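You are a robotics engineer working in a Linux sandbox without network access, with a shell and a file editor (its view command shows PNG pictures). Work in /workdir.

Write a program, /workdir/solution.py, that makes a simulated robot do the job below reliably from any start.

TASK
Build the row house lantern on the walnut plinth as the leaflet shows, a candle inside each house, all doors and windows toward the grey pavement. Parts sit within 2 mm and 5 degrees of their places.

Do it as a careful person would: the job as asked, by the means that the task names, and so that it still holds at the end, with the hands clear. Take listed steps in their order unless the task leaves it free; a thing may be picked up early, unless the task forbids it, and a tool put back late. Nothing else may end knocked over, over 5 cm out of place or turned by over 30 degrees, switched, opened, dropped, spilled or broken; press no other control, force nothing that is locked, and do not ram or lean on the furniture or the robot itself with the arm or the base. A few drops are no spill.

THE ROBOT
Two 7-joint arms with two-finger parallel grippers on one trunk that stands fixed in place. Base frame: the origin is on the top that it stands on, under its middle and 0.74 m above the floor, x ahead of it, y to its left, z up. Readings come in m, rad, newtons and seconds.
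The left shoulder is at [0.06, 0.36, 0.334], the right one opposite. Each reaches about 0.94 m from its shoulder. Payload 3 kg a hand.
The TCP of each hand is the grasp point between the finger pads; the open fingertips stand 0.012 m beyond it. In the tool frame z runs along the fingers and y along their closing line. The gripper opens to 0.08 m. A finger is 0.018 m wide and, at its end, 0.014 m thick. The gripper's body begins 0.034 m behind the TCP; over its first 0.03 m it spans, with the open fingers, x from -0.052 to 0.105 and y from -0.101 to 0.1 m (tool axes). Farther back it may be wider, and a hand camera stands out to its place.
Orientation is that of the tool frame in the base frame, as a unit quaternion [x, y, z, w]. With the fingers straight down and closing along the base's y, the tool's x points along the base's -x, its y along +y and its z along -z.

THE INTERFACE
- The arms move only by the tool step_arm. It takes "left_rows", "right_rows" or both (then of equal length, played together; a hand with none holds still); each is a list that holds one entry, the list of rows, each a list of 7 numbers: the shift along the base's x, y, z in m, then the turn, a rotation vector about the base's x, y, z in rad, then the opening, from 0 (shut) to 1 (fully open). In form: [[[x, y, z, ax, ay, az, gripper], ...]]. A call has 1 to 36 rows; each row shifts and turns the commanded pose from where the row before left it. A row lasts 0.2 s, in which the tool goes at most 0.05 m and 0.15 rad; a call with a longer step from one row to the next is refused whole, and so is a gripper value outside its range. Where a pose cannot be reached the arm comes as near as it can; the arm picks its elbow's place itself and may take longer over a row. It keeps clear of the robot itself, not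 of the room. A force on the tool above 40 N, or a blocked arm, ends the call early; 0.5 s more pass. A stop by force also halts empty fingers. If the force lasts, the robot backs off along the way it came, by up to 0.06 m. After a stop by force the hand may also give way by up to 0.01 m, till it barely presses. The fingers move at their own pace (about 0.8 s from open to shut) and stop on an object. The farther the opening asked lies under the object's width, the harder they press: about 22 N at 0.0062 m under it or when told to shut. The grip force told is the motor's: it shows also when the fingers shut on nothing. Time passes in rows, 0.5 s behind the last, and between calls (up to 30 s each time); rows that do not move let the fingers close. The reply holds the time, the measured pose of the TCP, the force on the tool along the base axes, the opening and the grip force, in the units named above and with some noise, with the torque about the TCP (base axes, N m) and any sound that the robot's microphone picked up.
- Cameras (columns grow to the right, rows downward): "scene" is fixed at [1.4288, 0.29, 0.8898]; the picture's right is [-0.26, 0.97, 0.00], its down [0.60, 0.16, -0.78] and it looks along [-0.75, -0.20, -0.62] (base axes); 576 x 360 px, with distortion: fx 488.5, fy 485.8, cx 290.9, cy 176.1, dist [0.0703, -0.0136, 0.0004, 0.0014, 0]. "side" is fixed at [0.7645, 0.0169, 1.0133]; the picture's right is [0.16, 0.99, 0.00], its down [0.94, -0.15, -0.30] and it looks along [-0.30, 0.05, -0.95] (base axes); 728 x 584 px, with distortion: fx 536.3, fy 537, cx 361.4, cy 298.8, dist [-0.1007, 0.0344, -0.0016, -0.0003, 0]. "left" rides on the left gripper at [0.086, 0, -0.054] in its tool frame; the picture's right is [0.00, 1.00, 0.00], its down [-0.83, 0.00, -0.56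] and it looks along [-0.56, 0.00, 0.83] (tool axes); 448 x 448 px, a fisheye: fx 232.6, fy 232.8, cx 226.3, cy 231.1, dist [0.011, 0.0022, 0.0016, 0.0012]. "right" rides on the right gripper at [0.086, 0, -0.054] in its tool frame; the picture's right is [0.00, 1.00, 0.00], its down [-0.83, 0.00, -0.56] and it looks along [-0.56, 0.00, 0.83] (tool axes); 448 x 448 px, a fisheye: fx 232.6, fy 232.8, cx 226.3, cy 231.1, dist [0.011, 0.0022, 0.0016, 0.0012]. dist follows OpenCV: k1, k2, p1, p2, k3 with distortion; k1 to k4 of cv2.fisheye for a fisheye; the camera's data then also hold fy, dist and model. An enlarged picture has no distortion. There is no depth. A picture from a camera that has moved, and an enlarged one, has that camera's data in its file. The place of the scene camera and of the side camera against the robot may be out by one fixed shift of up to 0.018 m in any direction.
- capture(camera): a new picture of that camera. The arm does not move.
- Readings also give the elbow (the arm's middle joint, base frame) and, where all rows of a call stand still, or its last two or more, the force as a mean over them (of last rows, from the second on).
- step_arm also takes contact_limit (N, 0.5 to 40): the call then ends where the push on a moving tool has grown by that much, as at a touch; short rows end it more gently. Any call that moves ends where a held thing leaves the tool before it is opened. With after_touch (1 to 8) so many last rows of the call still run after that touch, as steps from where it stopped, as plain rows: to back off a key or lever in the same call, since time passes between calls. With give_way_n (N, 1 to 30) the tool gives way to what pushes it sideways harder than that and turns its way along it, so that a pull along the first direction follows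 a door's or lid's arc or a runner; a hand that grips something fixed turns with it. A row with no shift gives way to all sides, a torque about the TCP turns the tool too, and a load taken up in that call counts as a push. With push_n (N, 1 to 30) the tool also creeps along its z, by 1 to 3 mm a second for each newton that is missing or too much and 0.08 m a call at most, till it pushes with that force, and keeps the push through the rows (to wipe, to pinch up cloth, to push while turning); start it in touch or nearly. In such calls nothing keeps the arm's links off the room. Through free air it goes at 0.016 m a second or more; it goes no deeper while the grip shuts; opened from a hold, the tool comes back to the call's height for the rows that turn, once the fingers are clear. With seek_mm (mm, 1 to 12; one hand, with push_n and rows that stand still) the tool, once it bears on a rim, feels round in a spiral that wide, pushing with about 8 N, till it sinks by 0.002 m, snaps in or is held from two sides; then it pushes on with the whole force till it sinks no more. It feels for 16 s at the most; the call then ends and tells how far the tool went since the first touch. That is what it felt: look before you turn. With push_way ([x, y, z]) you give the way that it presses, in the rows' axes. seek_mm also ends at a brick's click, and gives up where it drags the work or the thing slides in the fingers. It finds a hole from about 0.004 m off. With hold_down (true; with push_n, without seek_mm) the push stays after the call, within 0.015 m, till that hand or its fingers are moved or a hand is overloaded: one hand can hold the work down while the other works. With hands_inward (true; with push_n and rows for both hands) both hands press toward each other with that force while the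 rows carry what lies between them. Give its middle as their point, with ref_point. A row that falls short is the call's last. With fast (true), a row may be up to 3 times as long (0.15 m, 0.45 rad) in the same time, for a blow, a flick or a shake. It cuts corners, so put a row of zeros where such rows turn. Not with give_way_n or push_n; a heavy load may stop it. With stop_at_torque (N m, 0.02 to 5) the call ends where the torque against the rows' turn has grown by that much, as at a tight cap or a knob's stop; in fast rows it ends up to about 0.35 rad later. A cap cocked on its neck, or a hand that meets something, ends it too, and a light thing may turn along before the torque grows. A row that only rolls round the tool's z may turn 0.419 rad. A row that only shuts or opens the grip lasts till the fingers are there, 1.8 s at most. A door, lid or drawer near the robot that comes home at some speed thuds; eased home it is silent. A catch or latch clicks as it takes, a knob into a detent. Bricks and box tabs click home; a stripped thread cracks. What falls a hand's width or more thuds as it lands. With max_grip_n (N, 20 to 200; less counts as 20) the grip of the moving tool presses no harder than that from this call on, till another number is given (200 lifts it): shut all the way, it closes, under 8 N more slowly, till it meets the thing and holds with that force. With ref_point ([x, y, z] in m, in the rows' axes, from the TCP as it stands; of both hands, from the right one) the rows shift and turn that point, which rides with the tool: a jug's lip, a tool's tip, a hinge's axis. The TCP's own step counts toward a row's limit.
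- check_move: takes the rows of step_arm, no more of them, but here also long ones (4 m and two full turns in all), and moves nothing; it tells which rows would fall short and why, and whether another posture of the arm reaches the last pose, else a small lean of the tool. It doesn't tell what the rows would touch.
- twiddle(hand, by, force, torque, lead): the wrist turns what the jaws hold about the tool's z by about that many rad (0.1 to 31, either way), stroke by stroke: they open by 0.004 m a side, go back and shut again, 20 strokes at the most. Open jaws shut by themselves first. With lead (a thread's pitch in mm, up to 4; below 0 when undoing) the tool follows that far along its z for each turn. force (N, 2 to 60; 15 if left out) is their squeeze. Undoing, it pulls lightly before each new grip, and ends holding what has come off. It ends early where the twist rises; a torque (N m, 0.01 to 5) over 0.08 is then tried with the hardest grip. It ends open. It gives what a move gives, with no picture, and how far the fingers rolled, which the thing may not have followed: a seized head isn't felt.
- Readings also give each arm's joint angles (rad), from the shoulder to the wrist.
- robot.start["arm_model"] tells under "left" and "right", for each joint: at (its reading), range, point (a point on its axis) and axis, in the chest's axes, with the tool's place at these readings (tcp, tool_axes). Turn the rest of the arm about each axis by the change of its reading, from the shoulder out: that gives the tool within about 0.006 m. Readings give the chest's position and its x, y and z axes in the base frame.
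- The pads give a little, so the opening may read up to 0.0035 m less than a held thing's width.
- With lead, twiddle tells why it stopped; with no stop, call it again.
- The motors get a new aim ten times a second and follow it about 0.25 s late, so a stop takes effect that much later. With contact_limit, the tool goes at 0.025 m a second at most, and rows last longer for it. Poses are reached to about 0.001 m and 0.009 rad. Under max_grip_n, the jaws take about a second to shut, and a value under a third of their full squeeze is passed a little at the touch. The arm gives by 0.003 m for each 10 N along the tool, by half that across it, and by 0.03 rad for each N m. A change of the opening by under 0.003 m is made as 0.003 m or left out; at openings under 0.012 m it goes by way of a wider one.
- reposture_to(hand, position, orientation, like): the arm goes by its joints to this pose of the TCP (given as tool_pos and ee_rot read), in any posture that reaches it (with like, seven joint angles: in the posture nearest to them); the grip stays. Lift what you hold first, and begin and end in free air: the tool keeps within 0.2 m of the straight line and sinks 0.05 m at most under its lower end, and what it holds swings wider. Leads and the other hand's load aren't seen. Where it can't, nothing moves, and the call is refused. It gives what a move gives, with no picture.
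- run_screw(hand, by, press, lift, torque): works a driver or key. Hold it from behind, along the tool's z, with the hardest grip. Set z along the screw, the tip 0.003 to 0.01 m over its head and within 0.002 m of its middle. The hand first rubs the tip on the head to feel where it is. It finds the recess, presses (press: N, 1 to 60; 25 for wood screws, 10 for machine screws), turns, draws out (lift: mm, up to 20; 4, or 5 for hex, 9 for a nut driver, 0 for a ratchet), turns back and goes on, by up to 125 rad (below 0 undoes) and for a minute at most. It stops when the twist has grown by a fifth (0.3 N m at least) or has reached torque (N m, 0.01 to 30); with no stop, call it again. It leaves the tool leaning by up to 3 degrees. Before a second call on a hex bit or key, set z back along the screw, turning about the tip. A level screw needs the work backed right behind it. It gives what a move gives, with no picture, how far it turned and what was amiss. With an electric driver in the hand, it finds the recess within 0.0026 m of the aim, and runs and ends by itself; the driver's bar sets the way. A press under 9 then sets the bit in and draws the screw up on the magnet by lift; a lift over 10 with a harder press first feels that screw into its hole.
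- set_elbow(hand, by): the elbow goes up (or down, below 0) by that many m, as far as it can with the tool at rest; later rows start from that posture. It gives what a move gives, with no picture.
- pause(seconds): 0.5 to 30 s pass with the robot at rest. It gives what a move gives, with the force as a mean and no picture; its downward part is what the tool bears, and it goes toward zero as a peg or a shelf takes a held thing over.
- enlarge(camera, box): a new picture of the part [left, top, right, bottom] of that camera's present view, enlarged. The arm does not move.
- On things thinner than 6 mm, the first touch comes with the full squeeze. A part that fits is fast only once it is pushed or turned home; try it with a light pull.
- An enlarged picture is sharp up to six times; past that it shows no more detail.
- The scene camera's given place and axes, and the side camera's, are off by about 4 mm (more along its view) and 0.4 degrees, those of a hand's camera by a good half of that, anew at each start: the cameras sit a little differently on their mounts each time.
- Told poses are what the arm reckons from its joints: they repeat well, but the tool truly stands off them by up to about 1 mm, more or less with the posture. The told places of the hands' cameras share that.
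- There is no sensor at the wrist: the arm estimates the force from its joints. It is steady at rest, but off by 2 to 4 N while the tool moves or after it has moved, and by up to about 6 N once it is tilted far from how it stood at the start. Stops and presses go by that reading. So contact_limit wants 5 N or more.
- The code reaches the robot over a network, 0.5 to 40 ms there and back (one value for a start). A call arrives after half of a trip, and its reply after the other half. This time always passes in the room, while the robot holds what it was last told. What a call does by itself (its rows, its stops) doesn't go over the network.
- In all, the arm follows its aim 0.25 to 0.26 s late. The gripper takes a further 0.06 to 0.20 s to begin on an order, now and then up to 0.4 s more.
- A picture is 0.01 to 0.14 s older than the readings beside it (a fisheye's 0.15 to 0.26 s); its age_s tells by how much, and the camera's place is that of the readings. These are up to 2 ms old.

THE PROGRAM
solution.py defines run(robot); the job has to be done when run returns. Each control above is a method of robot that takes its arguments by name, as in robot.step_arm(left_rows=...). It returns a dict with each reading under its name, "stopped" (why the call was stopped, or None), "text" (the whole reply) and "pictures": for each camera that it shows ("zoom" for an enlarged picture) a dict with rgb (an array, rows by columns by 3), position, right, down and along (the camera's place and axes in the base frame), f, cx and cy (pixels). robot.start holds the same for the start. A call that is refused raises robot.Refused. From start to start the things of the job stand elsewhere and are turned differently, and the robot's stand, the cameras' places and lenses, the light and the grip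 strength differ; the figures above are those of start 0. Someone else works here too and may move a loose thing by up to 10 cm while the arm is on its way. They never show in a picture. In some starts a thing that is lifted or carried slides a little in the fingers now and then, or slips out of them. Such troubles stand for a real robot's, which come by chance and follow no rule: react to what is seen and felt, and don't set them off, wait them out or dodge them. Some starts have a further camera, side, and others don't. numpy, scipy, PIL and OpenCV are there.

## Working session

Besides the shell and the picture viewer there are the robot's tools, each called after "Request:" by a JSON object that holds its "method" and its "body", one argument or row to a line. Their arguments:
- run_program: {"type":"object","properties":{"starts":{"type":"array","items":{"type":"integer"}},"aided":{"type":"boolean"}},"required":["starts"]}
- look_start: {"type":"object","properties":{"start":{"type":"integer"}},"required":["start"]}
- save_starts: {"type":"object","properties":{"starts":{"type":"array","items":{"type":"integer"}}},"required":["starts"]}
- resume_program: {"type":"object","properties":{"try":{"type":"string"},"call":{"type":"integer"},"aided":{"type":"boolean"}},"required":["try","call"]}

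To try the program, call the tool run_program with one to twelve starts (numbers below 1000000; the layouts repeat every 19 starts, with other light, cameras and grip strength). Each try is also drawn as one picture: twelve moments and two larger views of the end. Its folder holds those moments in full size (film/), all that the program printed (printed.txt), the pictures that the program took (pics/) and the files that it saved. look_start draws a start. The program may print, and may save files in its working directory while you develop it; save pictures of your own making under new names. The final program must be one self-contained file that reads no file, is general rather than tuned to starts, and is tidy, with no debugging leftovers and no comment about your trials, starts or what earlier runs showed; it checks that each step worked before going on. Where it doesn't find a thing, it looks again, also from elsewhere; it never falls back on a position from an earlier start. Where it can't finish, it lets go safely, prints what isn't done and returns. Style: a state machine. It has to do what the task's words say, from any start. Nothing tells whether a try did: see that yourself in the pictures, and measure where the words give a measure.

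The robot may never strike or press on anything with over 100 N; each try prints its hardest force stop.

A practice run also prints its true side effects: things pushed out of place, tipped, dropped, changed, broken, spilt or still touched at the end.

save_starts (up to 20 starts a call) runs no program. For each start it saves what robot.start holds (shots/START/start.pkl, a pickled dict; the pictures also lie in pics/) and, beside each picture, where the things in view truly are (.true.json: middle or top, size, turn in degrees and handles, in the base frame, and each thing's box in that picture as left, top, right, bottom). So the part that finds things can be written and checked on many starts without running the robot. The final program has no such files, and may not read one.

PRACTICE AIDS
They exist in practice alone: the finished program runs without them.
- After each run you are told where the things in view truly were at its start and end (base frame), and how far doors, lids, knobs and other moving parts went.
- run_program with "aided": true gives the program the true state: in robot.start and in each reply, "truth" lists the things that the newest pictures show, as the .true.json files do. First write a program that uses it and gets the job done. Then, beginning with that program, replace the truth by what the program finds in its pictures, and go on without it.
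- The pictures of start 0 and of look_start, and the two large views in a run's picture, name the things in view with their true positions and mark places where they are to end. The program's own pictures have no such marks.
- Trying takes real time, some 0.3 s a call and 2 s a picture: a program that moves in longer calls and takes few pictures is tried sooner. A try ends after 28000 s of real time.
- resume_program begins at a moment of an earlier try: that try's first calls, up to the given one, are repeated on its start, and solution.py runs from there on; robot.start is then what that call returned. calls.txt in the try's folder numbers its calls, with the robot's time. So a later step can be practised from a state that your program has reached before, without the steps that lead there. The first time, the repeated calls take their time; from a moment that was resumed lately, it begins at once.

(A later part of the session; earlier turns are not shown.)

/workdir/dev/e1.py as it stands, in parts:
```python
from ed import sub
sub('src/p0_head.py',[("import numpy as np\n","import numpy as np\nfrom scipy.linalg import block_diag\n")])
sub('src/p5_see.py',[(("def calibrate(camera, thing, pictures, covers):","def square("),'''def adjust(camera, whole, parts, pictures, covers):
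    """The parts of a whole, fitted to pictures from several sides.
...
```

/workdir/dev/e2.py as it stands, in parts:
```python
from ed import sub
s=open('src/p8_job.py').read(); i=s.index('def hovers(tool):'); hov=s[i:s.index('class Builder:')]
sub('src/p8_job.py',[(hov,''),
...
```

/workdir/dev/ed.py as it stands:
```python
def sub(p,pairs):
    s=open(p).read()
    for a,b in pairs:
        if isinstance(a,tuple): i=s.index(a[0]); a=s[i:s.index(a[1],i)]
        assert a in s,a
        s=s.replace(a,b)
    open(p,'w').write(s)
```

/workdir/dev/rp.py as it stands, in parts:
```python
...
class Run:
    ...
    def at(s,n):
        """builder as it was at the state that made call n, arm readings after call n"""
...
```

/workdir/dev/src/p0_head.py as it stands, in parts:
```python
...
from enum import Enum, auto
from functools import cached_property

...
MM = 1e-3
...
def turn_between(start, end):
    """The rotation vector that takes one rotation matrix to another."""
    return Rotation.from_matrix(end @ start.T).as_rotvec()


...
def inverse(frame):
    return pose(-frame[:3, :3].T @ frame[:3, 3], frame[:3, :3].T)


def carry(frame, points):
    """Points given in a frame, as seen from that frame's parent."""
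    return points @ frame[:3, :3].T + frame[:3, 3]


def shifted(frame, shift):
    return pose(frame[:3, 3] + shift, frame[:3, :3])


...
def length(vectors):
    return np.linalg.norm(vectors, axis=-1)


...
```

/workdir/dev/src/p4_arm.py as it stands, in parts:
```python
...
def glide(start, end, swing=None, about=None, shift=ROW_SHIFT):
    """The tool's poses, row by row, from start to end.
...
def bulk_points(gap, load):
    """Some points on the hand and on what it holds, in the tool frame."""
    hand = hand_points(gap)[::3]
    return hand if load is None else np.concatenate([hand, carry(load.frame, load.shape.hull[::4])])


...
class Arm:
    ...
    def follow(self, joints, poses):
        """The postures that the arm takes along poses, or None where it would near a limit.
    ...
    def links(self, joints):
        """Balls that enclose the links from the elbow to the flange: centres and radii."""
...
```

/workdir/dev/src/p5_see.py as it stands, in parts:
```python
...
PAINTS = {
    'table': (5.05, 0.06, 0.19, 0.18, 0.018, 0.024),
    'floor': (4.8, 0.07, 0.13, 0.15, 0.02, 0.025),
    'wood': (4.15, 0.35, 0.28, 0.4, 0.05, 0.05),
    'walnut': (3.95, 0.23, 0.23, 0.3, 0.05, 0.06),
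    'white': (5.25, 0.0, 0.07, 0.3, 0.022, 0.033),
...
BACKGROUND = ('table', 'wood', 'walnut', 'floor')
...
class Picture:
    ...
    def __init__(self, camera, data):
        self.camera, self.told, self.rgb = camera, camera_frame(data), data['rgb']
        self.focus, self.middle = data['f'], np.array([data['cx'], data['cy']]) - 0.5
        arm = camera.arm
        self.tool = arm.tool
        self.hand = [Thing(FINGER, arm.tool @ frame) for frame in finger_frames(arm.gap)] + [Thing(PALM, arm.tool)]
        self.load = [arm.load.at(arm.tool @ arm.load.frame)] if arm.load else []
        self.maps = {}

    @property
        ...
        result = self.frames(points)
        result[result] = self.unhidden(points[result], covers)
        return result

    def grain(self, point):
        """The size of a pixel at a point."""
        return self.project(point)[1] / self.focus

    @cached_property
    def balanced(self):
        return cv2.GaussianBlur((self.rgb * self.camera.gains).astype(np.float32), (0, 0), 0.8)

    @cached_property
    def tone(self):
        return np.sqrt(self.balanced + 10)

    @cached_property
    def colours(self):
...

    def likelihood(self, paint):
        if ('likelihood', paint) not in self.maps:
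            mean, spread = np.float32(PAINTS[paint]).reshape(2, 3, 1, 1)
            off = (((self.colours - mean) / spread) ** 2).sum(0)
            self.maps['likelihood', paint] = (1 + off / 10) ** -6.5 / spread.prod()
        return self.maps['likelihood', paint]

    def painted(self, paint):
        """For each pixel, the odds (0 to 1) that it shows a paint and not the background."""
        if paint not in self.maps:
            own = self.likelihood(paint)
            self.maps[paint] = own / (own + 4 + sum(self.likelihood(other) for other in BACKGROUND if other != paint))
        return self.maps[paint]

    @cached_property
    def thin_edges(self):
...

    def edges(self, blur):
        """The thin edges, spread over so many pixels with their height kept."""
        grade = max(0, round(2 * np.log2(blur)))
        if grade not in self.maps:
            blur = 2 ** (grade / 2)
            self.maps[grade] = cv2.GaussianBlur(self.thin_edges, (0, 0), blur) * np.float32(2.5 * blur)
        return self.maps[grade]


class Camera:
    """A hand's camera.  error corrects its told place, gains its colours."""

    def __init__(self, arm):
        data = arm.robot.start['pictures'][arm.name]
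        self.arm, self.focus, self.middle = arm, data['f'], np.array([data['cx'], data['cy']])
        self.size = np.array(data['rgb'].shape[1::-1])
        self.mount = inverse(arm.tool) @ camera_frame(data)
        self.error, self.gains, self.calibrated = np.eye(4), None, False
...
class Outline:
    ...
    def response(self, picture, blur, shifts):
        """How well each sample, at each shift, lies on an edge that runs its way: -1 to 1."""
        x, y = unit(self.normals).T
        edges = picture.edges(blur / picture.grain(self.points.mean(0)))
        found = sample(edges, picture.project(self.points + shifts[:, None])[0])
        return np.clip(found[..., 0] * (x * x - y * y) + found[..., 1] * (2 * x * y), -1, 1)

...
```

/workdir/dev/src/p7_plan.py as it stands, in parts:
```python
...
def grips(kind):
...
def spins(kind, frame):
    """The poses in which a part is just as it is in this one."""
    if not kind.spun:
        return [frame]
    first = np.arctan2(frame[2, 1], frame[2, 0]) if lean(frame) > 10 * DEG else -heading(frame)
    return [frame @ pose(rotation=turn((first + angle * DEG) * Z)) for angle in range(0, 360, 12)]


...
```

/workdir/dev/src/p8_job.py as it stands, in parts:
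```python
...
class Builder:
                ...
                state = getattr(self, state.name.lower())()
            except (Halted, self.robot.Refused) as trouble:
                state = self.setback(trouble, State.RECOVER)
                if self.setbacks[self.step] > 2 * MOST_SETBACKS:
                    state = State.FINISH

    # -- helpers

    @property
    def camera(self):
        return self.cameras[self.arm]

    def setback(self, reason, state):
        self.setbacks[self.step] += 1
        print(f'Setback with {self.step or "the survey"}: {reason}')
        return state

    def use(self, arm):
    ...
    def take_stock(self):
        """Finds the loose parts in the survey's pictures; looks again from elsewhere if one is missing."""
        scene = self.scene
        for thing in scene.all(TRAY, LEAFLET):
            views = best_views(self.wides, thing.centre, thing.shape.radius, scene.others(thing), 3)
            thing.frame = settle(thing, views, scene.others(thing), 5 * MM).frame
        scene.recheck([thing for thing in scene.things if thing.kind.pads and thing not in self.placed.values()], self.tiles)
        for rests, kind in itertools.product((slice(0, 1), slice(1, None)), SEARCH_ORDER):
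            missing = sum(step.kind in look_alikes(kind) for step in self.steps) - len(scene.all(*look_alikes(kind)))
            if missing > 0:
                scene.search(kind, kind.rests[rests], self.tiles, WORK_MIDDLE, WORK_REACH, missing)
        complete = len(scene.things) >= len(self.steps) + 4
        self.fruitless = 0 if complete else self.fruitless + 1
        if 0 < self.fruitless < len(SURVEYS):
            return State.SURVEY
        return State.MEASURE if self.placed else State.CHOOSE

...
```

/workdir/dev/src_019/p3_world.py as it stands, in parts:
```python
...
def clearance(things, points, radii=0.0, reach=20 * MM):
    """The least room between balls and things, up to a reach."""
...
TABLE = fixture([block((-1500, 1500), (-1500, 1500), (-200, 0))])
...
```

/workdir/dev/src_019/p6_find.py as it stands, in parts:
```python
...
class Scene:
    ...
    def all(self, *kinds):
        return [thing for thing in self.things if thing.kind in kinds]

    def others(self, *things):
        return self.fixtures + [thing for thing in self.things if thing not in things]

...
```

```bash
cd /workdir/dev; cat > e3.py <<'E'
from ed import sub
sub('src/p0_head.py',[("import cached_property","import cached_property, lru_cache")])
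sub('src/p5_see.py',[("        self.maps = {}\n",""),
("    @cached_property\n    def balanced(self):","    @property\n    def balanced(self):"),
(("    def likelihood(self, paint):","    @cached_property\n    def thin_edges"),'''    def likelihood(self, paint):
        mean, spread = np.float32(PAINTS[paint]).reshape(2, 3, 1, 1)
        return (1 + (((self.colours - mean) / spread) ** 2).sum(0) / 10) ** -6.5 / spread.prod()

    @cached_property
    def background(self):
        return 4 + sum(self.likelihood(paint) for paint in BACKGROUND)

    @lru_cache(24)
    def painted(self, paint):
        """For each pixel, the odds (0 to 1) that it shows a paint and not the background."""
        own = self.likelihood(paint)
        return own / (self.background + own * (paint not in BACKGROUND))

'''),
(("    def edges(self, blur):","class Camera:"),'''    @lru_cache(24)
    def edges(self, grade):
        """The thin edges, spread over some pixels with their height kept; two grades double the spread."""
        blur = 2 ** (grade / 2)
        return cv2.GaussianBlur(self.thin_edges, (0, 0), blur) * np.float32(2.5 * blur)


'''),
("        edges = picture.edges(blur / picture.grain(self.points.mean(0)))\n","        edges = picture.edges(max(0, round(2 * np.log2(blur / picture.grain(self.points.mean(0))))))\n")])
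sub('src/p8_job.py',[("        complete = len(scene.things)","        self.wides, self.tiles = [], []\n        complete = len(scene.things)")])
E
python3 e3.py; cat t_st.py; sed -n '/== the teal ground floor/,/== the yellow ground/p' ../runs/021_start9/printed.txt | cut -c1-140
```

```text
from t_sv import *
r=Run(sys.argv[1])
for lo,hi,j in stock_calls(r)[:int(sys.argv[2])]:
    b=r.at(r.snaps[j]['n']+1); b.scene.things=b.scene.all(TRAY,PLINTH,LEAFLET); b.wides,b.tiles=survey_pics(r,lo,hi,b); b.take_stock()
    bad=[]
    for t in [from_truth(t) for t in b.truth if t['name']!='walnut plinth']:
        m=min([a for a in b.scene.things if a.kind.pads],key=lambda a:length(a.centre-t.centre))
        if not(length(m.centre-t.centre)<4*MM and m.kind is t.kind and lean(m.frame)<.1): bad.append((t.kind.name,m.kind.name,round(length(m.centre-t.centre)*1e3),round(lean(m.frame)/DEG)))
    print(lo,len(b.scene.things),bad)
choose>INSPECT n206 t262 real948 cpu0 == the teal ground floor of panel 3
    examine@210 teal ground floor 1 e0.82 p0.66 s1129 lead 97 lean 0 err 0.9 -0.7 y-0.1
plan>APPROACH n212 t269 real958 cpu1 left final=True az70 tilt-10 gap56 at [-0.013  0.     0.039]
    refit@216 teal ground floor e0.83 p0.86 s740 moved [-1.   1.  -0.1] err -0.1 0.3 y-0.0
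Setback with the teal ground floor of panel 3: the grip no longer fits
grasp>CHOOSE n216 t276 real964 cpu0 gap 55.7
choose>INSPECT n216 t276 real964 cpu0 == the teal ground floor of panel 3
    examine@220 teal ground floor 1 e0.80 p0.67 s1129 lead 90 lean 0 err 0.9 -0.5 y-0.2
plan>APPROACH n222 t282 real973 cpu1 left final=True az70 tilt-10 gap56 at [-0.013  0.     0.039]
    refit@226 teal ground floor e0.89 p0.86 s739 moved [-1.1  0.8 -0.3] err -0.1 0.3 y-0.0
Setback with the teal ground floor of panel 3: the grip no longer fits
grasp>CHOOSE n226 t291 real980 cpu0 gap 55.7
choose>INSPECT n226 t291 real980 cpu0 == the teal ground floor of panel 3
    examine@230 teal ground floor 1 e0.82 p0.68 s1129 lead 101 lean 0 err 0.8 -0.6 y-0.1
plan>APPROACH n232 t296 real989 cpu1 left final=True az70 tilt-10 gap56 at [-0.013  0.     0.039]
    refit@236 teal ground floor e0.82 p0.85 s742 moved [-0.9  0.9 -0.1] err -0.0 0.2 y0.0
Setback with the teal ground floor of panel 3: the grip no longer fits
grasp>CHOOSE n236 t304 real994 cpu0 gap 55.7
choose>INSPECT n236 t304 real994 cpu0 == the yellow ground floor of panel 3
choose>INSPECT n270 t346 real1043 cpu0 == the teal ground floor of panel 3
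    examine@274 teal ground floor 1 e0.82 p0.67 s1129 lead 93 lean 0 err 0.9 -0.7 y-0.2
plan>APPROACH n276 t354 real1052 cpu1 left final=True az70 tilt-30 gap64 at [0.    0.    0.041]
    refit@280 teal ground floor e0.81 p0.85 s582 moved [-0.9  0.6 -0.6] err -0.1 -0.1 y0.1
    feel -0.0 force [-3.2  0.2  0.5]
grasp>TRANSPORT n285 t369 real1064 cpu0 gap 52.2
    held@290 e0.78 p0.88 s277 moved [ 0.1 -0.5 -0.4] turn 0.0 err -0.5 -0.5 y-0.4
    build@291 True err -0.4 -0.3 y-0.3
    refit@291 plinth e0.89 p0.79 s312 moved [ 0.3 -0.2 -0.1] err -0.1 -0.6 y-0.4
    stopped@295: in row 6 (left hand): the force on the tool changed by as much as was asked; the c
    feel 4.9 force [-2.   0.4 -0.4]
Setback with the teal ground floor of panel 3: it does not go down
    held@300 e0.77 p0.87 s277 moved [ 0.3  0.1 -0.3] turn 0.0 err -1.2 -0.5 y-0.5
    build@301 True err -0.7 -0.3 y-0.3
    refit@301 plinth e0.89 p0.73 s308 moved [ 0.4 -0.3 -0.1] err -0.3 -0.5 y-0.4
    stopped@305: in row 7 (left hand): the force on the tool changed by as much as was asked; the c
    feel 3.6 force [-4.   0.4 -0.6]
Setback with the teal ground floor of panel 3: it does not go down
    held@310 e0.74 p0.88 s277 moved [-0.2  0.1  0.6] turn 0.1 err -1.2 0.0 y-0.3
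    build@311 True err -0.3 -0.4 y-0.3
    refit@311 plinth e0.92 p0.31 s311 moved [ 0.3 -0.3 -0. ] err 0.0 -0.8 y-0.4
Setback with the teal ground floor of panel 3: there is no way down
    held@316 e0.79 p0.87 s277 moved [ 0.8  0.4 -0.5] turn 0.0 err 1.2 -1.2 y0.1
    stopped@320: in row 9 (left hand): the force on the tool changed by as much as was asked; the c
    feel 14.6 force [ 0.7  0.  -0.1]
Setback with the teal ground floor of panel 3: a part is set aside
choose>INSPECT n321 t420 real1146 cpu0 == the teal ground floor of panel 3
    examine@326 teal ground floor 1 e0.82 p0.61 s1104 lead 79 lean 0 err 0.1 -1.7 y0.2
plan>APPROACH n328 t432 real1159 cpu0 left final=True az-45 tilt-0 gap64 at [0.   0.   0.04]
    refit@332 teal ground floor e0.85 p0.83 s884 moved [ 1.5  0.6 -0.2] err 1.5 -1.1 y0.4
    feel 0.2 force [-0.6  0.1  0.6]
grasp>TRANSPORT n337 t452 real1175 cpu0 gap 51.7
    held@342 e0.73 p0.86 s679 moved [-0.8 -0.4  0. ] turn 0.1 err -0.5 -0.1 y-0.1
    build@343 True err -0.5 0.3 y-0.4
    refit@343 plinth e0.83 p0.64 s997 moved [ 0.  -0.   0.1] err -0.5 0.3 y-0.4
    feel 0.1 force [-1.7  0.7  0.7]
    trim [0.2 0.2 0.4]
    build@355 True err -0.4 0.1 y-0.4
choose>MEASURE n355 t476 real1209 cpu0 == the teal ground floor of panel 3
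    gauge@371 4 views cam [ 0.3  1.5 -0.3] [ 0.25 -0.02  0.08] plinth e0.80 err 0.6 -0.3 y-0.5
    3(0.1 -0.3 z-0.0 y0.7 e73) 4(-0.1 -0.3 z-0.0 y0.1 e78) 5(-0.1 -0.1 z-0.1 y-0.0 e74)
choose>INSPECT n371 t501 real1233 cpu0 == the red upper floor of panel 4
    examine@375 red upper floor 1 e0.82 p0.62 s1081 lead 60 lean 0 err 0.8 -0.9 y0.2
plan>APPROACH n377 t512 real1245 cpu1 left final=True az-46 tilt-0 gap68 at [0.   0.   0.03]
    refit@381 red upper floor e0.82 p0.71 s1057 moved [-0.4 -0.   0.1] err 0.5 -0.9 y0.2
    feel 0.5 force [-0.7 -0.3 -0.2]
grasp>TRANSPORT n386 t525 real1256 cpu0 gap 55.9
    held@391 e0.74 p0.79 s901 moved [-0.2 -0.1 -1.1] turn 0.1 err 1.1 0.3 y0.0
    build@392 True err 0.6 0.7 y-0.4
    refit@392 red ground floor e0.73 p0.72 s1069 moved [0.1 0.  0. ] err 1.1 0.6 y0.2
    stopped@396: in row 8 (left hand): the force on the tool changed by as much as was asked; the c
    feel 0.7 force [-2.2 -0.1  0. ]
    trim [-0.3 -0.   0.9]
    build@414 True err 0.4 0.1 y-0.4
choose>INSPECT n414 t554 real1301 cpu0 == the teal upper floor of panel 4
    examine@418 teal upper floor 1 e0.84 p0.66 s1081 lead 73 lean 0 err 1.7 -1.0 y0.1
plan>APPROACH n420 t559 real1308 cpu0 left final=True az42 tilt-20 gap64 at [0.009 0.    0.029]
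    refit@424 teal upper floor e0.82 p0.79 s681 moved [-0.4  1.4 -0.1] err 1.3 0.4 y0.0
    feel -0.6 force [-2.4 -0.6 -0.1]
grasp>TRANSPORT n429 t574 real1320 cpu0 gap 52.2
    held@434 e0.85 p0.86 s469 moved [-0.2 -0.4 -0.1] turn 0.1 err -0.7 0.3 y0.2
    build@435 True err -0.6 -0.0 y-0.4
    refit@435 teal ground floor e0.75 p0.67 s795 moved [-0.2  0.1  0.1] err -0.9 -0.4 y-0.4
    feel 0.2 force [-2.9  0.2  0.3]
    trim [-0.1 -0.2  0.3]
    build@449 True err -0.2 0.1 y-0.4
choose>INSPECT n449 t596 real1352 cpu0 == the yellow upper floor of panel 4
    examine@453 yellow upper floor 1 e0.87 p0.73 s1072 lead 72 lean 0 err 0.7 -0.5 y0.0
plan>APPROACH n455 t605 real1360 cpu0 left final=True az47 tilt-0 gap64 at [0.   0.   0.03]
    refit@460 yellow upper floor e0.83 p0.69 s878 moved [-0.3  1.3 -0.1] err 0.4 0.9 y0.0
    feel 0.2 force [-1.3  0.1  0.1]
grasp>TRANSPORT n465 t625 real1374 cpu0 gap 52.0
    held@470 e0.74 p0.76 s671 moved [ 0.1 -0.4 -0.1] turn 0.0 err -0.5 0.3 y0.2
    build@471 True err -0.4 0.0 y-0.4
    refit@471 yellow ground floor e0.79 p0.74 s917 moved [ 0.1 -0.2 -0.2] err -0.5 0.2 y-0.5
    feel 0.1 force [-1.4 -0.1 -0.9]
    trim [-0.2 -0.2  0.5]
    build@488 True err 0.2 -0.1 y-0.4
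choose>MEASURE n488 t650 real1410 cpu0 == the yellow upper floor of panel 4
    gauge@507 4 views cam [0.2 1.8 0. ] [ 0.28  0.01 -0.02] plinth e0.80 err 0.7 -0.4 y-0.4
    3(0.1 0.0 z-0.0 y0.1 e63) 4(-0.1 -0.2 z-0.0 y0.1 e71) 5(-0.1 -0.2 z-0.0 y-0.1 e64) 6(0.2 0.2 z0.2 y-0.1 e71) 7(-0.0 0.2 z0.2 y0.0 e71) 8
choose>INSPECT n507 t686 real1439 cpu0 == the teal upper floor of panel 5
    examine@511 teal upper floor 1 e0.85 p0.67 s1059 lead 62 lean 0 err 1.0 -1.6 y0.1
plan>APPROACH n513 t697 real1448 cpu0 left final=True az47 tilt-0 gap64 at [0.   0.   0.03]
    refit@517 teal upper floor e0.84 p0.65 s877 moved [-0.4  1.3 -0.1] err 0.7 -0.2 y0.0
    feel 0.6 force [-2.  -0.1 -0.1]
grasp>TRANSPORT n522 t712 real1459 cpu0 gap 52.0
    held@527 e0.76 p0.88 s672 moved [-0.5 -0.2  0. ] turn 0.4 err -0.6 -0.1 y0.2
    build@528 True err -0.2 0.2 y-0.4
    refit@528 teal upper floor e0.79 p0.65 s915 moved [ 0.  -0.1 -0. ] err -0.8 0.4 y-0.5
    feel 0.2 force [-1.1 -0.7 -1.4]
    trim [-0.4 -0.1  0.6]
    build@551 True err -0.2 -0.1 y-0.4
choose>MEASURE n551 t741 real1506 cpu0 == the teal upper floor of panel 5
    gauge@567 4 views cam [ 0.3  2.1 -0.6] [ 0.28 -0.02 -0.03] plinth e0.81 err 0.5 -0.4 y-0.3
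    3(0.1 0.3 z-0.4 y0.0 e62) 5(-0.1 -0.1 z-0.1 y-0.0 e69) 6(0.0 0.4 z0.3 y-0.2 e69) 7(-0.2 0.3 z0.2 y0.1 e57) 8(0.2 0.4 z0.3 y-0.3 e67) 9(-
choose>INSPECT n567 t765 real1528 cpu0 == the gable roof of panel 6
    examine@571 gable roof 1 e0.89 p0.83 s379 lead 12 lean 0 err 1.5 -1.1 y-0.1
plan>APPROACH n573 t778 real1539 cpu0 left final=True az-134 tilt0 gap64 at [0.    0.    0.024]
    refit@577 gable roof e0.83 p0.77 s357 moved [-1.7 -0.7 -0. ] err -0.3 -1.7 y-0.5
    feel 0.6 force [-1.  -0.1 -0.3]
grasp>TRANSPORT n582 t797 real1554 cpu0 gap 52.0
    held@588 e0.86 p0.97 s292 moved [-1.  -0.   1.3] turn 0.0 err 1.3 -0.4 y-0.0
    build@589 True err 1.4 -0.9 y-0.4
    refit@589 red upper floor e0.73 p0.63 s914 moved [-0.   0.1 -0.1] err 1.4 -0.6 y0.7
    feel -0.2 force [-1.6 -1.2 -1.7]
    trim [0.1 0.6 0.2]
    build@613 True err 0.8 -0.5 y-0.4
choose>INSPECT n613 t836 real1616 cpu0 == the mansard roof of panel 6
    examine@617 mansard roof 1 e0.85 p0.76 s488 lead 66 lean 0 err 1.0 -0.6 y-0.2
plan>APPROACH n621 t850 real1630 cpu3 left final=True az-135 tilt40 gap64 at [-0.015  0.     0.021]
    refit@625 mansard roof e0.90 p0.73 s384 moved [-1.3 -0.8  0.6] err -0.2 -1.4 y-0.1
    feel 0.2 force [-2.5 -1.   0.7]
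grasp>TRANSPORT n630 t867 real1642 cpu0 gap 52.0
    held@636 e0.90 p0.97 s310 moved [-0.4  0.2  0.4] turn 0.0 err 0.9 -1.0 y-0.5
    build@637 True err 1.4 -1.3 y-0.4
    refit@637 yellow upper floor e0.81 p0.62 s916 moved [0.  0.  0.4] err 0.7 -1.1 y0.4
    feel 0.4 force [-4.3  0.  -0.8]
    trim [0.2 0.3 0.3]
    build@654 True err 1.2 -0.5 y-0.4
choose>INSPECT n654 t902 real1691 cpu0 == the flat roof of panel 6
    examine@658 flat roof 1 e0.93 p0.76 s492 lead 191 lean 0 err 1.0 -1.0 y-0.3
plan>APPROACH n660 t907 real1699 cpu0 left final=True az-136 tilt10 gap64 at [-0.003  0.     0.018]
    refit@665 flat roof e0.94 p0.83 s446 moved [-1.5 -1.1  0.4] err -0.5 -2.1 y-0.4
    feel 0.6 force [-1.3  0.1  0.1]
grasp>TRANSPORT n670 t928 real1714 cpu0 gap 51.5
    held@676 e0.72 p0.19 s390 moved [ 0.3 -0.4  0.7] turn 0.3 err 1.2 -0.5 y-0.3
    build@677 True err 1.5 -1.0 y-0.4
    refit@677 teal upper floor e0.79 p0.60 s860 moved [ 0.   0.2 -0.2] err 1.0 -0.5 y0.3
    feel 0.6 force [-1.7 -0.5 -0.1]
    trim [0.1 0.3 0.6]
    build@690 True err 1.5 -1.0 y-0.4
choose>MEASURE n690 t956 real1759 cpu0 == the flat roof of panel 6
    gauge@706 4 views cam [ 0.3  1.4 -0.5] [ 0.24 -0.03 -0.05] plinth e0.82 err 0.6 -0.3 y-0.3
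    6(-0.6 0.2 z-0.1 y-0.1 e65) 8(-0.0 -0.2 z0.5 y0.2 e64) 9(0.4 0.1 z0.4 y-0.1 e71) 10(-0.1 -0.5 z0.5 y0.2 e81) 11(-0.1 -0.0 z0.5 y0.3 e73)
choose>INSPECT n706 t983 real1788 cpu0 == the chimney pot of panel 7
    examine@710 chimney pot 1 e0.87 p0.91 s132 lead 999 lean 0 err 1.5 0.0 y0.0
plan>APPROACH n712 t994 real1798 cpu0 left final=True az-24 tilt-0 gap28 at [0.   0.   0.02]
    refit@716 chimney pot e0.90 p0.97 s130 moved [ 0.6 -0.3  0.2] err 2.1 -0.3 y0.0
    feel 0.7 force [-1.1 -0.8 -0.9]
grasp>TRANSPORT n721 t1007 real1809 cpu0 gap 14.5
    held@726 e0.81 p0.60 s120 moved [ 0.8 -0.5  0.5] turn 0.0 err 1.6 -1.9 y0.0
    build@727 True err 1.7 -1.5 y-0.3
    refit@727 mansard roof e0.82 p0.81 s247 moved [-0.1  0.1 -0.7] err 1.5 -1.1 y-0.1
    feel 0.3 force [-1.  -1.  -0.1]
    trim [-0.   0.   0.7]
    build@741 True err 1.3 -1.0 y-0.4
choose>INSPECT n741 t1030 real1843 cpu0 == the chimney pot of panel 7
    examine@745 chimney pot 1 e0.90 p0.87 s130 lead 999 lean 0 err 1.1 -0.1 y0.0
plan>APPROACH n747 t1036 real1848 cpu0 left final=True az-12 tilt0 gap28 at [0.   0.   0.02]
    refit@751 chimney pot e0.93 p0.94 s129 moved [ 0.7 -0.3  0.3] err 1.8 -0.3 y0.0
    feel -0.2 force [-1.9 -0.3  0.4]
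grasp>TRANSPORT n756 t1049 real1860 cpu0 gap 15.0
    held@761 e0.77 p0.55 s122 moved [ 0.5 -0.3 -0.3] turn 0.0 err 2.0 -0.5 y0.0
    build@762 True err 1.7 -0.4 y-0.4
    refit@762 flat roof e0.91 p0.90 s382 moved [0.4 0.1 0.7] err 2.1 -0.6 y-0.3
    feel -0.2 force [-0.8  0.2 -0.4]
    trim [ 0.2 -0.   0.1]
    build@773 True err 1.4 -0.2 y-0.4
choose>MEASURE n773 t1069 real1888 cpu0 == the chimney pot of panel 7
    gauge@789 4 views cam [ 0.4  1.4 -0.4] [ 0.26 -0.03 -0.05] plinth e0.83 err 0.7 -0.2 y-0.3
    6(-0.6 0.2 z-0.1 y-0.2 e65) 10(-0.2 -0.6 z0.7 y0.1 e81) 11(0.4 0.1 z0.5 y0.1 e80) 12(0.3 -0.2 z0.7 y-0.0 e69) 13(0.2 -0.3 z0.8 y0.0 e61)
choose>INSPECT n789 t1094 real1914 cpu0 == the tree of panel 8
    examine@793 tree 1 e0.82 p0.92 s210 lead 999 lean 0 
plan>APPROACH n795 t1108 real1930 cpu4 left final=True az-24 tilt20 gap38 at [-0.016  0.     0.047]
    refit@799 tree e0.95 p0.96 s161 moved [ 0.1 -0.3 -0.4] 
    feel 0.5 force [-3.1  0.3 -0.2]
grasp>TRANSPORT n804 t1123 real1940 cpu0 gap 24.2
    held@809 e0.74 p0.58 s182 moved [-1.7 -0.5 -0.2] turn 0.0 
    build@810 True err -0.7 -0.3 y-0.4
    refit@810 plinth e0.96 p0.80 s522 moved [-0.  -0.   0.1] err -0.7 -0.4 y-0.4
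    feel 0.6 force [-0.4 -0.5 -1.2]
    trim [0.2 0.  0.9]
    build@822 True err -0.7 -0.3 y-0.4
choose>INSPECT n822 t1150 real1981 cpu0 == the tree of panel 8
    examine@826 tree 1 e0.75 p0.90 s210 lead 999 lean 0 
plan>APPROACH n831 t1181 real2024 cpu18 left final=True az12 tilt30 gap38 at [-0.021  0.     0.04 ]
    refit@835 tree e0.96 p0.96 s101 moved [ 0.2  0.5 -0.2] 
    feel -0.7 force [-0.5 -0.5  0.1]
grasp>TRANSPORT n840 t1201 real2039 cpu0 gap 24.6
    held@845 e0.78 p0.87 s169 moved [ 0.2 -0.  -0.8] turn 0.0 
    build@846 True err 1.5 -1.4 y-0.5
    refit@846 plinth e0.96 p0.95 s588 moved [-0.1  0.1 -0.3] err 1.4 -1.3 y-0.5
    feel -0.3 force [-3.8 -0.2 -0.5]
    trim [-0.2  0.2 -0.3]
    build@861 True err 1.6 -0.8 y-0.5
choose>MEASURE n861 t1230 real2083 cpu0 == the tree of panel 8
    gauge@877 4 views cam [ 0.3  1.8 -0.2] [ 0.25 -0.02 -0.03] plinth e0.86 err 0.7 -0.4 y-0.4
    6(-0.7 -0.3 z0.7 y0.1 e67) 10(0.0 -0.5 z0.4 y-0.1 e80) 11(0.2 0.0 z0.3 y0.3 e76) 12(0.3 -0.3 z0.5 y-0.0 e69) 13(0.0 -0.3 z0.5 y0.0 e55) 
choose>FINISH n877 t1258 real2113 cpu0 == the tree of panel 8
MEASURE 8 views; camera [-0.   1.4  0. ] [ 0.23  0.05 -0.07]
OFF red ground floor     3  -0.3   0.1  -0.4 yaw  0.0
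OFF teal ground floor    3  -0.4  -0.1  -0.3 yaw  0.1
OFF yellow ground floor  3  -0.3  -0.0  -0.5 yaw -0.0
OFF red upper floor      4  -0.7  -0.3   0.5 yaw  0.1
OFF teal upper floor     4  -0.3   0.0   0.5 yaw  0.2
OFF yellow upper floor   4  -0.1  -0.4   0.3 yaw  0.1
OFF teal upper floor     5   0.2  -0.2   0.2 yaw  0.2
OFF gable roof           6   0.0  -0.4   0.4 yaw -0.0
OFF mansard roof         6   0.1   0.0   0.2 yaw  0.3
OFF flat roof            6   0.3  -0.4   0.4 yaw  0.0
OFF chimney pot          7   0.1  -0.2   0.3 yaw  0.0
OFF chimney pot          7  -0.1  -0.1   0.5 yaw  0.0
OFF tree                 8   0.4  -0.4  -0.3 yaw  0.0
OFF tree                 8  -0.3  -0.1  -0.3 yaw  0.0
The lantern is built.
```

```bash
cd /workdir/dev; cat > t_q.py <<'E'
from rp import *
np.set_printoptions(precision=2,suppress=True,linewidth=200)
name,n,gap=sys.argv[1],int(sys.argv[2]),float(sys.argv[3])*MM; at=np.array(eval(sys.argv[4]))
r=Run(name); sn=[s for s in r.snaps if s['n']==n and s['state']=='grasp']; r.snaps=[dict(sn[0],n=n-1)]; b=r.at(n); k=b.step.kind; arm=b.arm
part=min(b.scene.all(k),key=lambda t:length((t.centre-arm.tool[:3,3])[:2]))
g,f=min(((g,f) for g in grips(k) for f in spins(k,part.frame)),key=lambda p:length(turn_between((p[1]@p[0].frame)[:3,:3],arm.tool[:3,:3]))+10*length(inverse(p[0].frame)[:3,3]-at))
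tool=f@g.frame; things=b.scene.others(part)+[TABLE]; print(inverse(g.frame)[:3,3],tool[:3,3],arm.tool[:3,3],arm.joints)
for h in (0.05,0.08,0.12,0.18):
    first,last=shifted(arm.tool,max(0,tool[2,3]+h-arm.tool[2,3])*Z),shifted(tool,h*Z); up,ac,dn=glide(arm.tool,first),glide(first,last),glide(last,tool)
    ps=arm.follow(arm.joints,up+ac+dn); pts=bulk_points(gap,None)
    print(h,'across',clearance(things,np.concatenate([carry(x,pts) for x in ac or [last]]))*1e3,'down',clearance(things,np.concatenate([carry(x,pts) for x in dn]))*1e3,'follow',ps is not None and ps[-1],'links',ps and [round(clearance([t for t in things if t is not arm.pedestal],*arm.links(p))*1e3,1) for p in ps])
E
python3 t_q.py 021_start9 216 56 "(-.013,0,.039)"; sed -n '/== the teal ground floor/,/held@/p' ../runs/021_start11/printed.txt | head -20| cut -c1-140; sed -n '/== the red ground floor/,/== the teal ground/p' ../runs/021_start16/printed.txt | head -30| cut -c1-140
```

```text
[-0.01  0.    0.04] [ 0.23 -0.29  0.04] [ 0.23 -0.28  0.12] [ 1.42  0.58 -0.12  1.87  0.3   0.57 -0.85]
0.05 across 6.067236174423687 down 1.847879951256834 follow [ 1.4   0.76 -0.08  1.79  0.34  0.47 -0.87] links [np.float64(19.2), np.float64(12.2), np.float64(9.3), np.float64(8.9), np.float64(7.8), np.float64(7.3), np.float64(8.2)]
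0.08 across 19.957689530339493 down 1.847879951256834 follow [ 1.4   0.76 -0.08  1.79  0.34  0.47 -0.87] links [np.float64(20.0), np.float64(20.0), np.float64(20.0), np.float64(19.7), np.float64(13.7), np.float64(11.2), np.float64(10.5), np.float64(8.7), np.float64(7.2), np.float64(8.2)]
0.12 across 18.366003640856068 down 1.847879951256834 follow [ 1.4   0.76 -0.08  1.79  0.34  0.47 -0.87] links [np.float64(20.0), np.float64(20.0), np.float64(20.0), np.float64(20.0), np.float64(16.3), np.float64(13.8), np.float64(13.0), np.float64(11.1), np.float64(8.9), np.float64(7.2), np.float64(8.2)]
0.18 across 16.91231913402401 down 1.847879951256834 follow [ 1.4   0.76 -0.08  1.79  0.34  0.47 -0.87] links [np.float64(20.0), np.float64(20.0), np.float64(20.0), np.float64(20.0), np.float64(20.0), np.float64(20.0), np.float64(20.0), np.float64(17.6), np.float64(16.8), np.float64(14.5), np.float64(11.9), np.float64(9.3), np.float64(7.3), np.float64(8.2)]
choose>INSPECT n226 t294 real969 cpu0 == the teal ground floor of panel 3
    examine@230 teal ground floor 1 e0.80 p0.57 s1097 lead 70 lean 0 err -0.2 -0.2 y-0.3
plan>APPROACH n232 t299 real976 cpu0 left final=True az40 tilt-10 gap64 at [0.006 0.    0.036]
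    refit@236 teal ground floor e0.82 p0.53 s807 moved [ 0.7  1.4 -0.4] err 0.5 1.3 y-0.3
    stopped@239: in row 6 (left hand): the force on the tool changed by as much as was asked; the c
    feel 24.4 force [-1.5 -0.7  1. ]
Setback with the teal ground floor of panel 3: the hand met something
grasp>CHOOSE n240 t310 real986 cpu0 gap 64.0
choose>INSPECT n240 t310 real986 cpu0 == the teal ground floor of panel 3
    examine@244 teal ground floor 1 e0.79 p0.58 s1007 lead 54 lean 0 err 0.2 -0.1 y0.1
    refused way@245
    examine@249 teal ground floor 1 e0.79 p0.64 s1000 lead 57 lean 0 err 0.1 0.3 y0.0
plan>APPROACH n251 t319 real997 cpu0 left final=True az40 tilt-10 gap64 at [0.006 0.    0.036]
    refit@255 teal ground floor e0.84 p0.64 s753 moved [ 0.7  1.  -0.2] err 0.8 1.3 y-0.1
    feel -0.0 force [-0.5 -1.8  1.3]
grasp>TRANSPORT n260 t334 real1009 cpu0 gap 52.0
    held@265 e0.76 p0.88 s612 moved [-0.1  0.5  0.2] turn 0.2 err -0.4 2.6 y0.1
choose>INSPECT n180 t205 real870 cpu0 == the red ground floor of panel 3
    examine@184 red ground floor 1 e0.74 p0.45 s983 lead 62 lean 0 err 0.4 0.5 y0.3
plan>APPROACH n186 t211 real880 cpu1 left final=True az-137 tilt30 gap59 at [-0.018 -0.     0.035]
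    refit@192 red ground floor e0.85 p0.70 s861 moved [-0.4 -1.3  0.8] err -0.0 -0.9 y0.2
    feel 0.4 force [-0.8  0.4 -0.2]
Setback with the red ground floor of panel 3: the fingers do not hold it
grasp>CHOOSE n199 t234 real898 cpu0 gap 58.7
choose>INSPECT n199 t234 real898 cpu0 == the red ground floor of panel 3
    examine@204 red ground floor 1 e0.26 p0.26 s817 lead 38 lean 0 
    examine@204 red ground floor 6 e0.36 p0.14 s601 lead 29 lean 90 
Setback with the red ground floor of panel 3: the part has gone
survey>TAKE_STOCK n237 t276 real951 cpu1 20 things
take_stock>MEASURE n237 t276 real954 cpu2 21 things
    gauge@254 4 views cam [-0.1  0.5 -0.5] [0.03 0.06 0.07] plinth e0.76 err 0.7 0.2 y-0.1
    0(0.6 0.0 z0.2 y0.0 e77) 1(-0.2 0.0 z0.2 y0.0 e79) 2(0.7 0.5 z0.3 y0.0 e77)
choose>INSPECT n254 t312 real981 cpu0 == the red ground floor of panel 3
    examine@258 red ground floor 1 e0.77 p0.62 s1197 lead 83 lean 0 err 0.2 -0.1 y-0.4
    examine@262 red ground floor 1 e0.77 p0.61 s1199 lead 87 lean 0 err 0.3 0.0 y-0.4
plan>APPROACH n266 t357 real1053 cpu40 left final=False az43 tilt-0 gap64 at [0.    0.    0.036]
    refit@270 yellow ground floor e0.81 p0.61 s882 moved [1.1 1.5 0.6] err 1.2 0.3 y-0.3
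    feel -0.3 force [0.6 1.  0. ]
grasp>TRANSPORT n275 t371 real1066 cpu0 gap 51.8
    held@280 e0.79 p0.89 s669 moved [ 0.  -0.4 -0.2] turn 0.4 err 1.3 -0.7 y-0.1
    stopped@284: in row 9 (left hand): the force on the tool changed by as much as was asked; the c
    feel 15.4 force [-0.7  0.  -0.9]
Setback with the red ground floor of panel 3: a part is set aside
choose>INSPECT n285 t388 real1091 cpu0 == the teal ground floor of panel 3
choose>INSPECT n370 t496 real1229 cpu0 == the red ground floor of panel 3
    examine@374 red ground floor 1 e0.78 p0.64 s1190 lead 84 lean 0 err 1.0 -0.5 y-0.4
plan>APPROACH n376 t501 real1235 cpu0 left final=True az40 tilt0 gap64 at [0.    0.    0.025]
```

```bash
cd /workdir/dev; export OMP_NUM_THREADS=1 OPENBLAS_NUM_THREADS=1; /usr/bin/time -v python3 t_st.py 021_start9 1 2>&1 | grep -E "^[0-9]|Maximum res|User time"
```

```text
(no output)
```

```bash
cd /workdir; ls; ls dev; wc -l dev/src/*.py dev/x_log.py; free -m
```

```text
dev
pics
runs
shots
solution.py
start0
base.py
build.py
col.sh
e1.py
e2.py
e3.py
ed.py
fin.py
kin0.py
meas.py
mont.py
mont2.py
moves.py
off.py
par1.pkl
par2.pkl
rp.py
scene_10.pkl
scene_13.pkl
scene_15.pkl
scene_24.pkl
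scene_3.pkl
scene_8.pkl
sf1.py
sf2.py
sf3.py
sf4.py
shapefit.py
src
src_019
t_arm.py
t_balls.py
t_bias.py
t_big.py
t_cal.py
t_cal2.py
t_col.py
t_find.py
t_find2.py
t_find3.py
t_mast.py
t_mast2.py
t_nr.py
t_off.py
t_off2.py
t_peg.py
t_pl.py
t_plan.py
t_q.py
t_rel.py
t_rel2.py
t_st.py
t_sv.py
t_time.py
t_track.py
t_track2.py
t_ver.py
t_why.py
t_why2.py
t_why3.py
tr1.py
util.py
x_log.py
x_mast.py
x_survey.py
x_trim.py
    92 dev/src/p0_head.py
   141 dev/src/p1_mesh.py
   150 dev/src/p2_kit.py
    82 dev/src/p3_world.py
   254 dev/src/p4_arm.py
   392 dev/src/p5_see.py
   134 dev/src/p6_find.py
   206 dev/src/p7_plan.py
   566 dev/src/p8_job.py
   105 dev/x_log.py
  2122 total
               total        used        free      shared  buff/cache   available
Mem:            3984         336        3453          13         417        3648
Swap:              0           0           0
```

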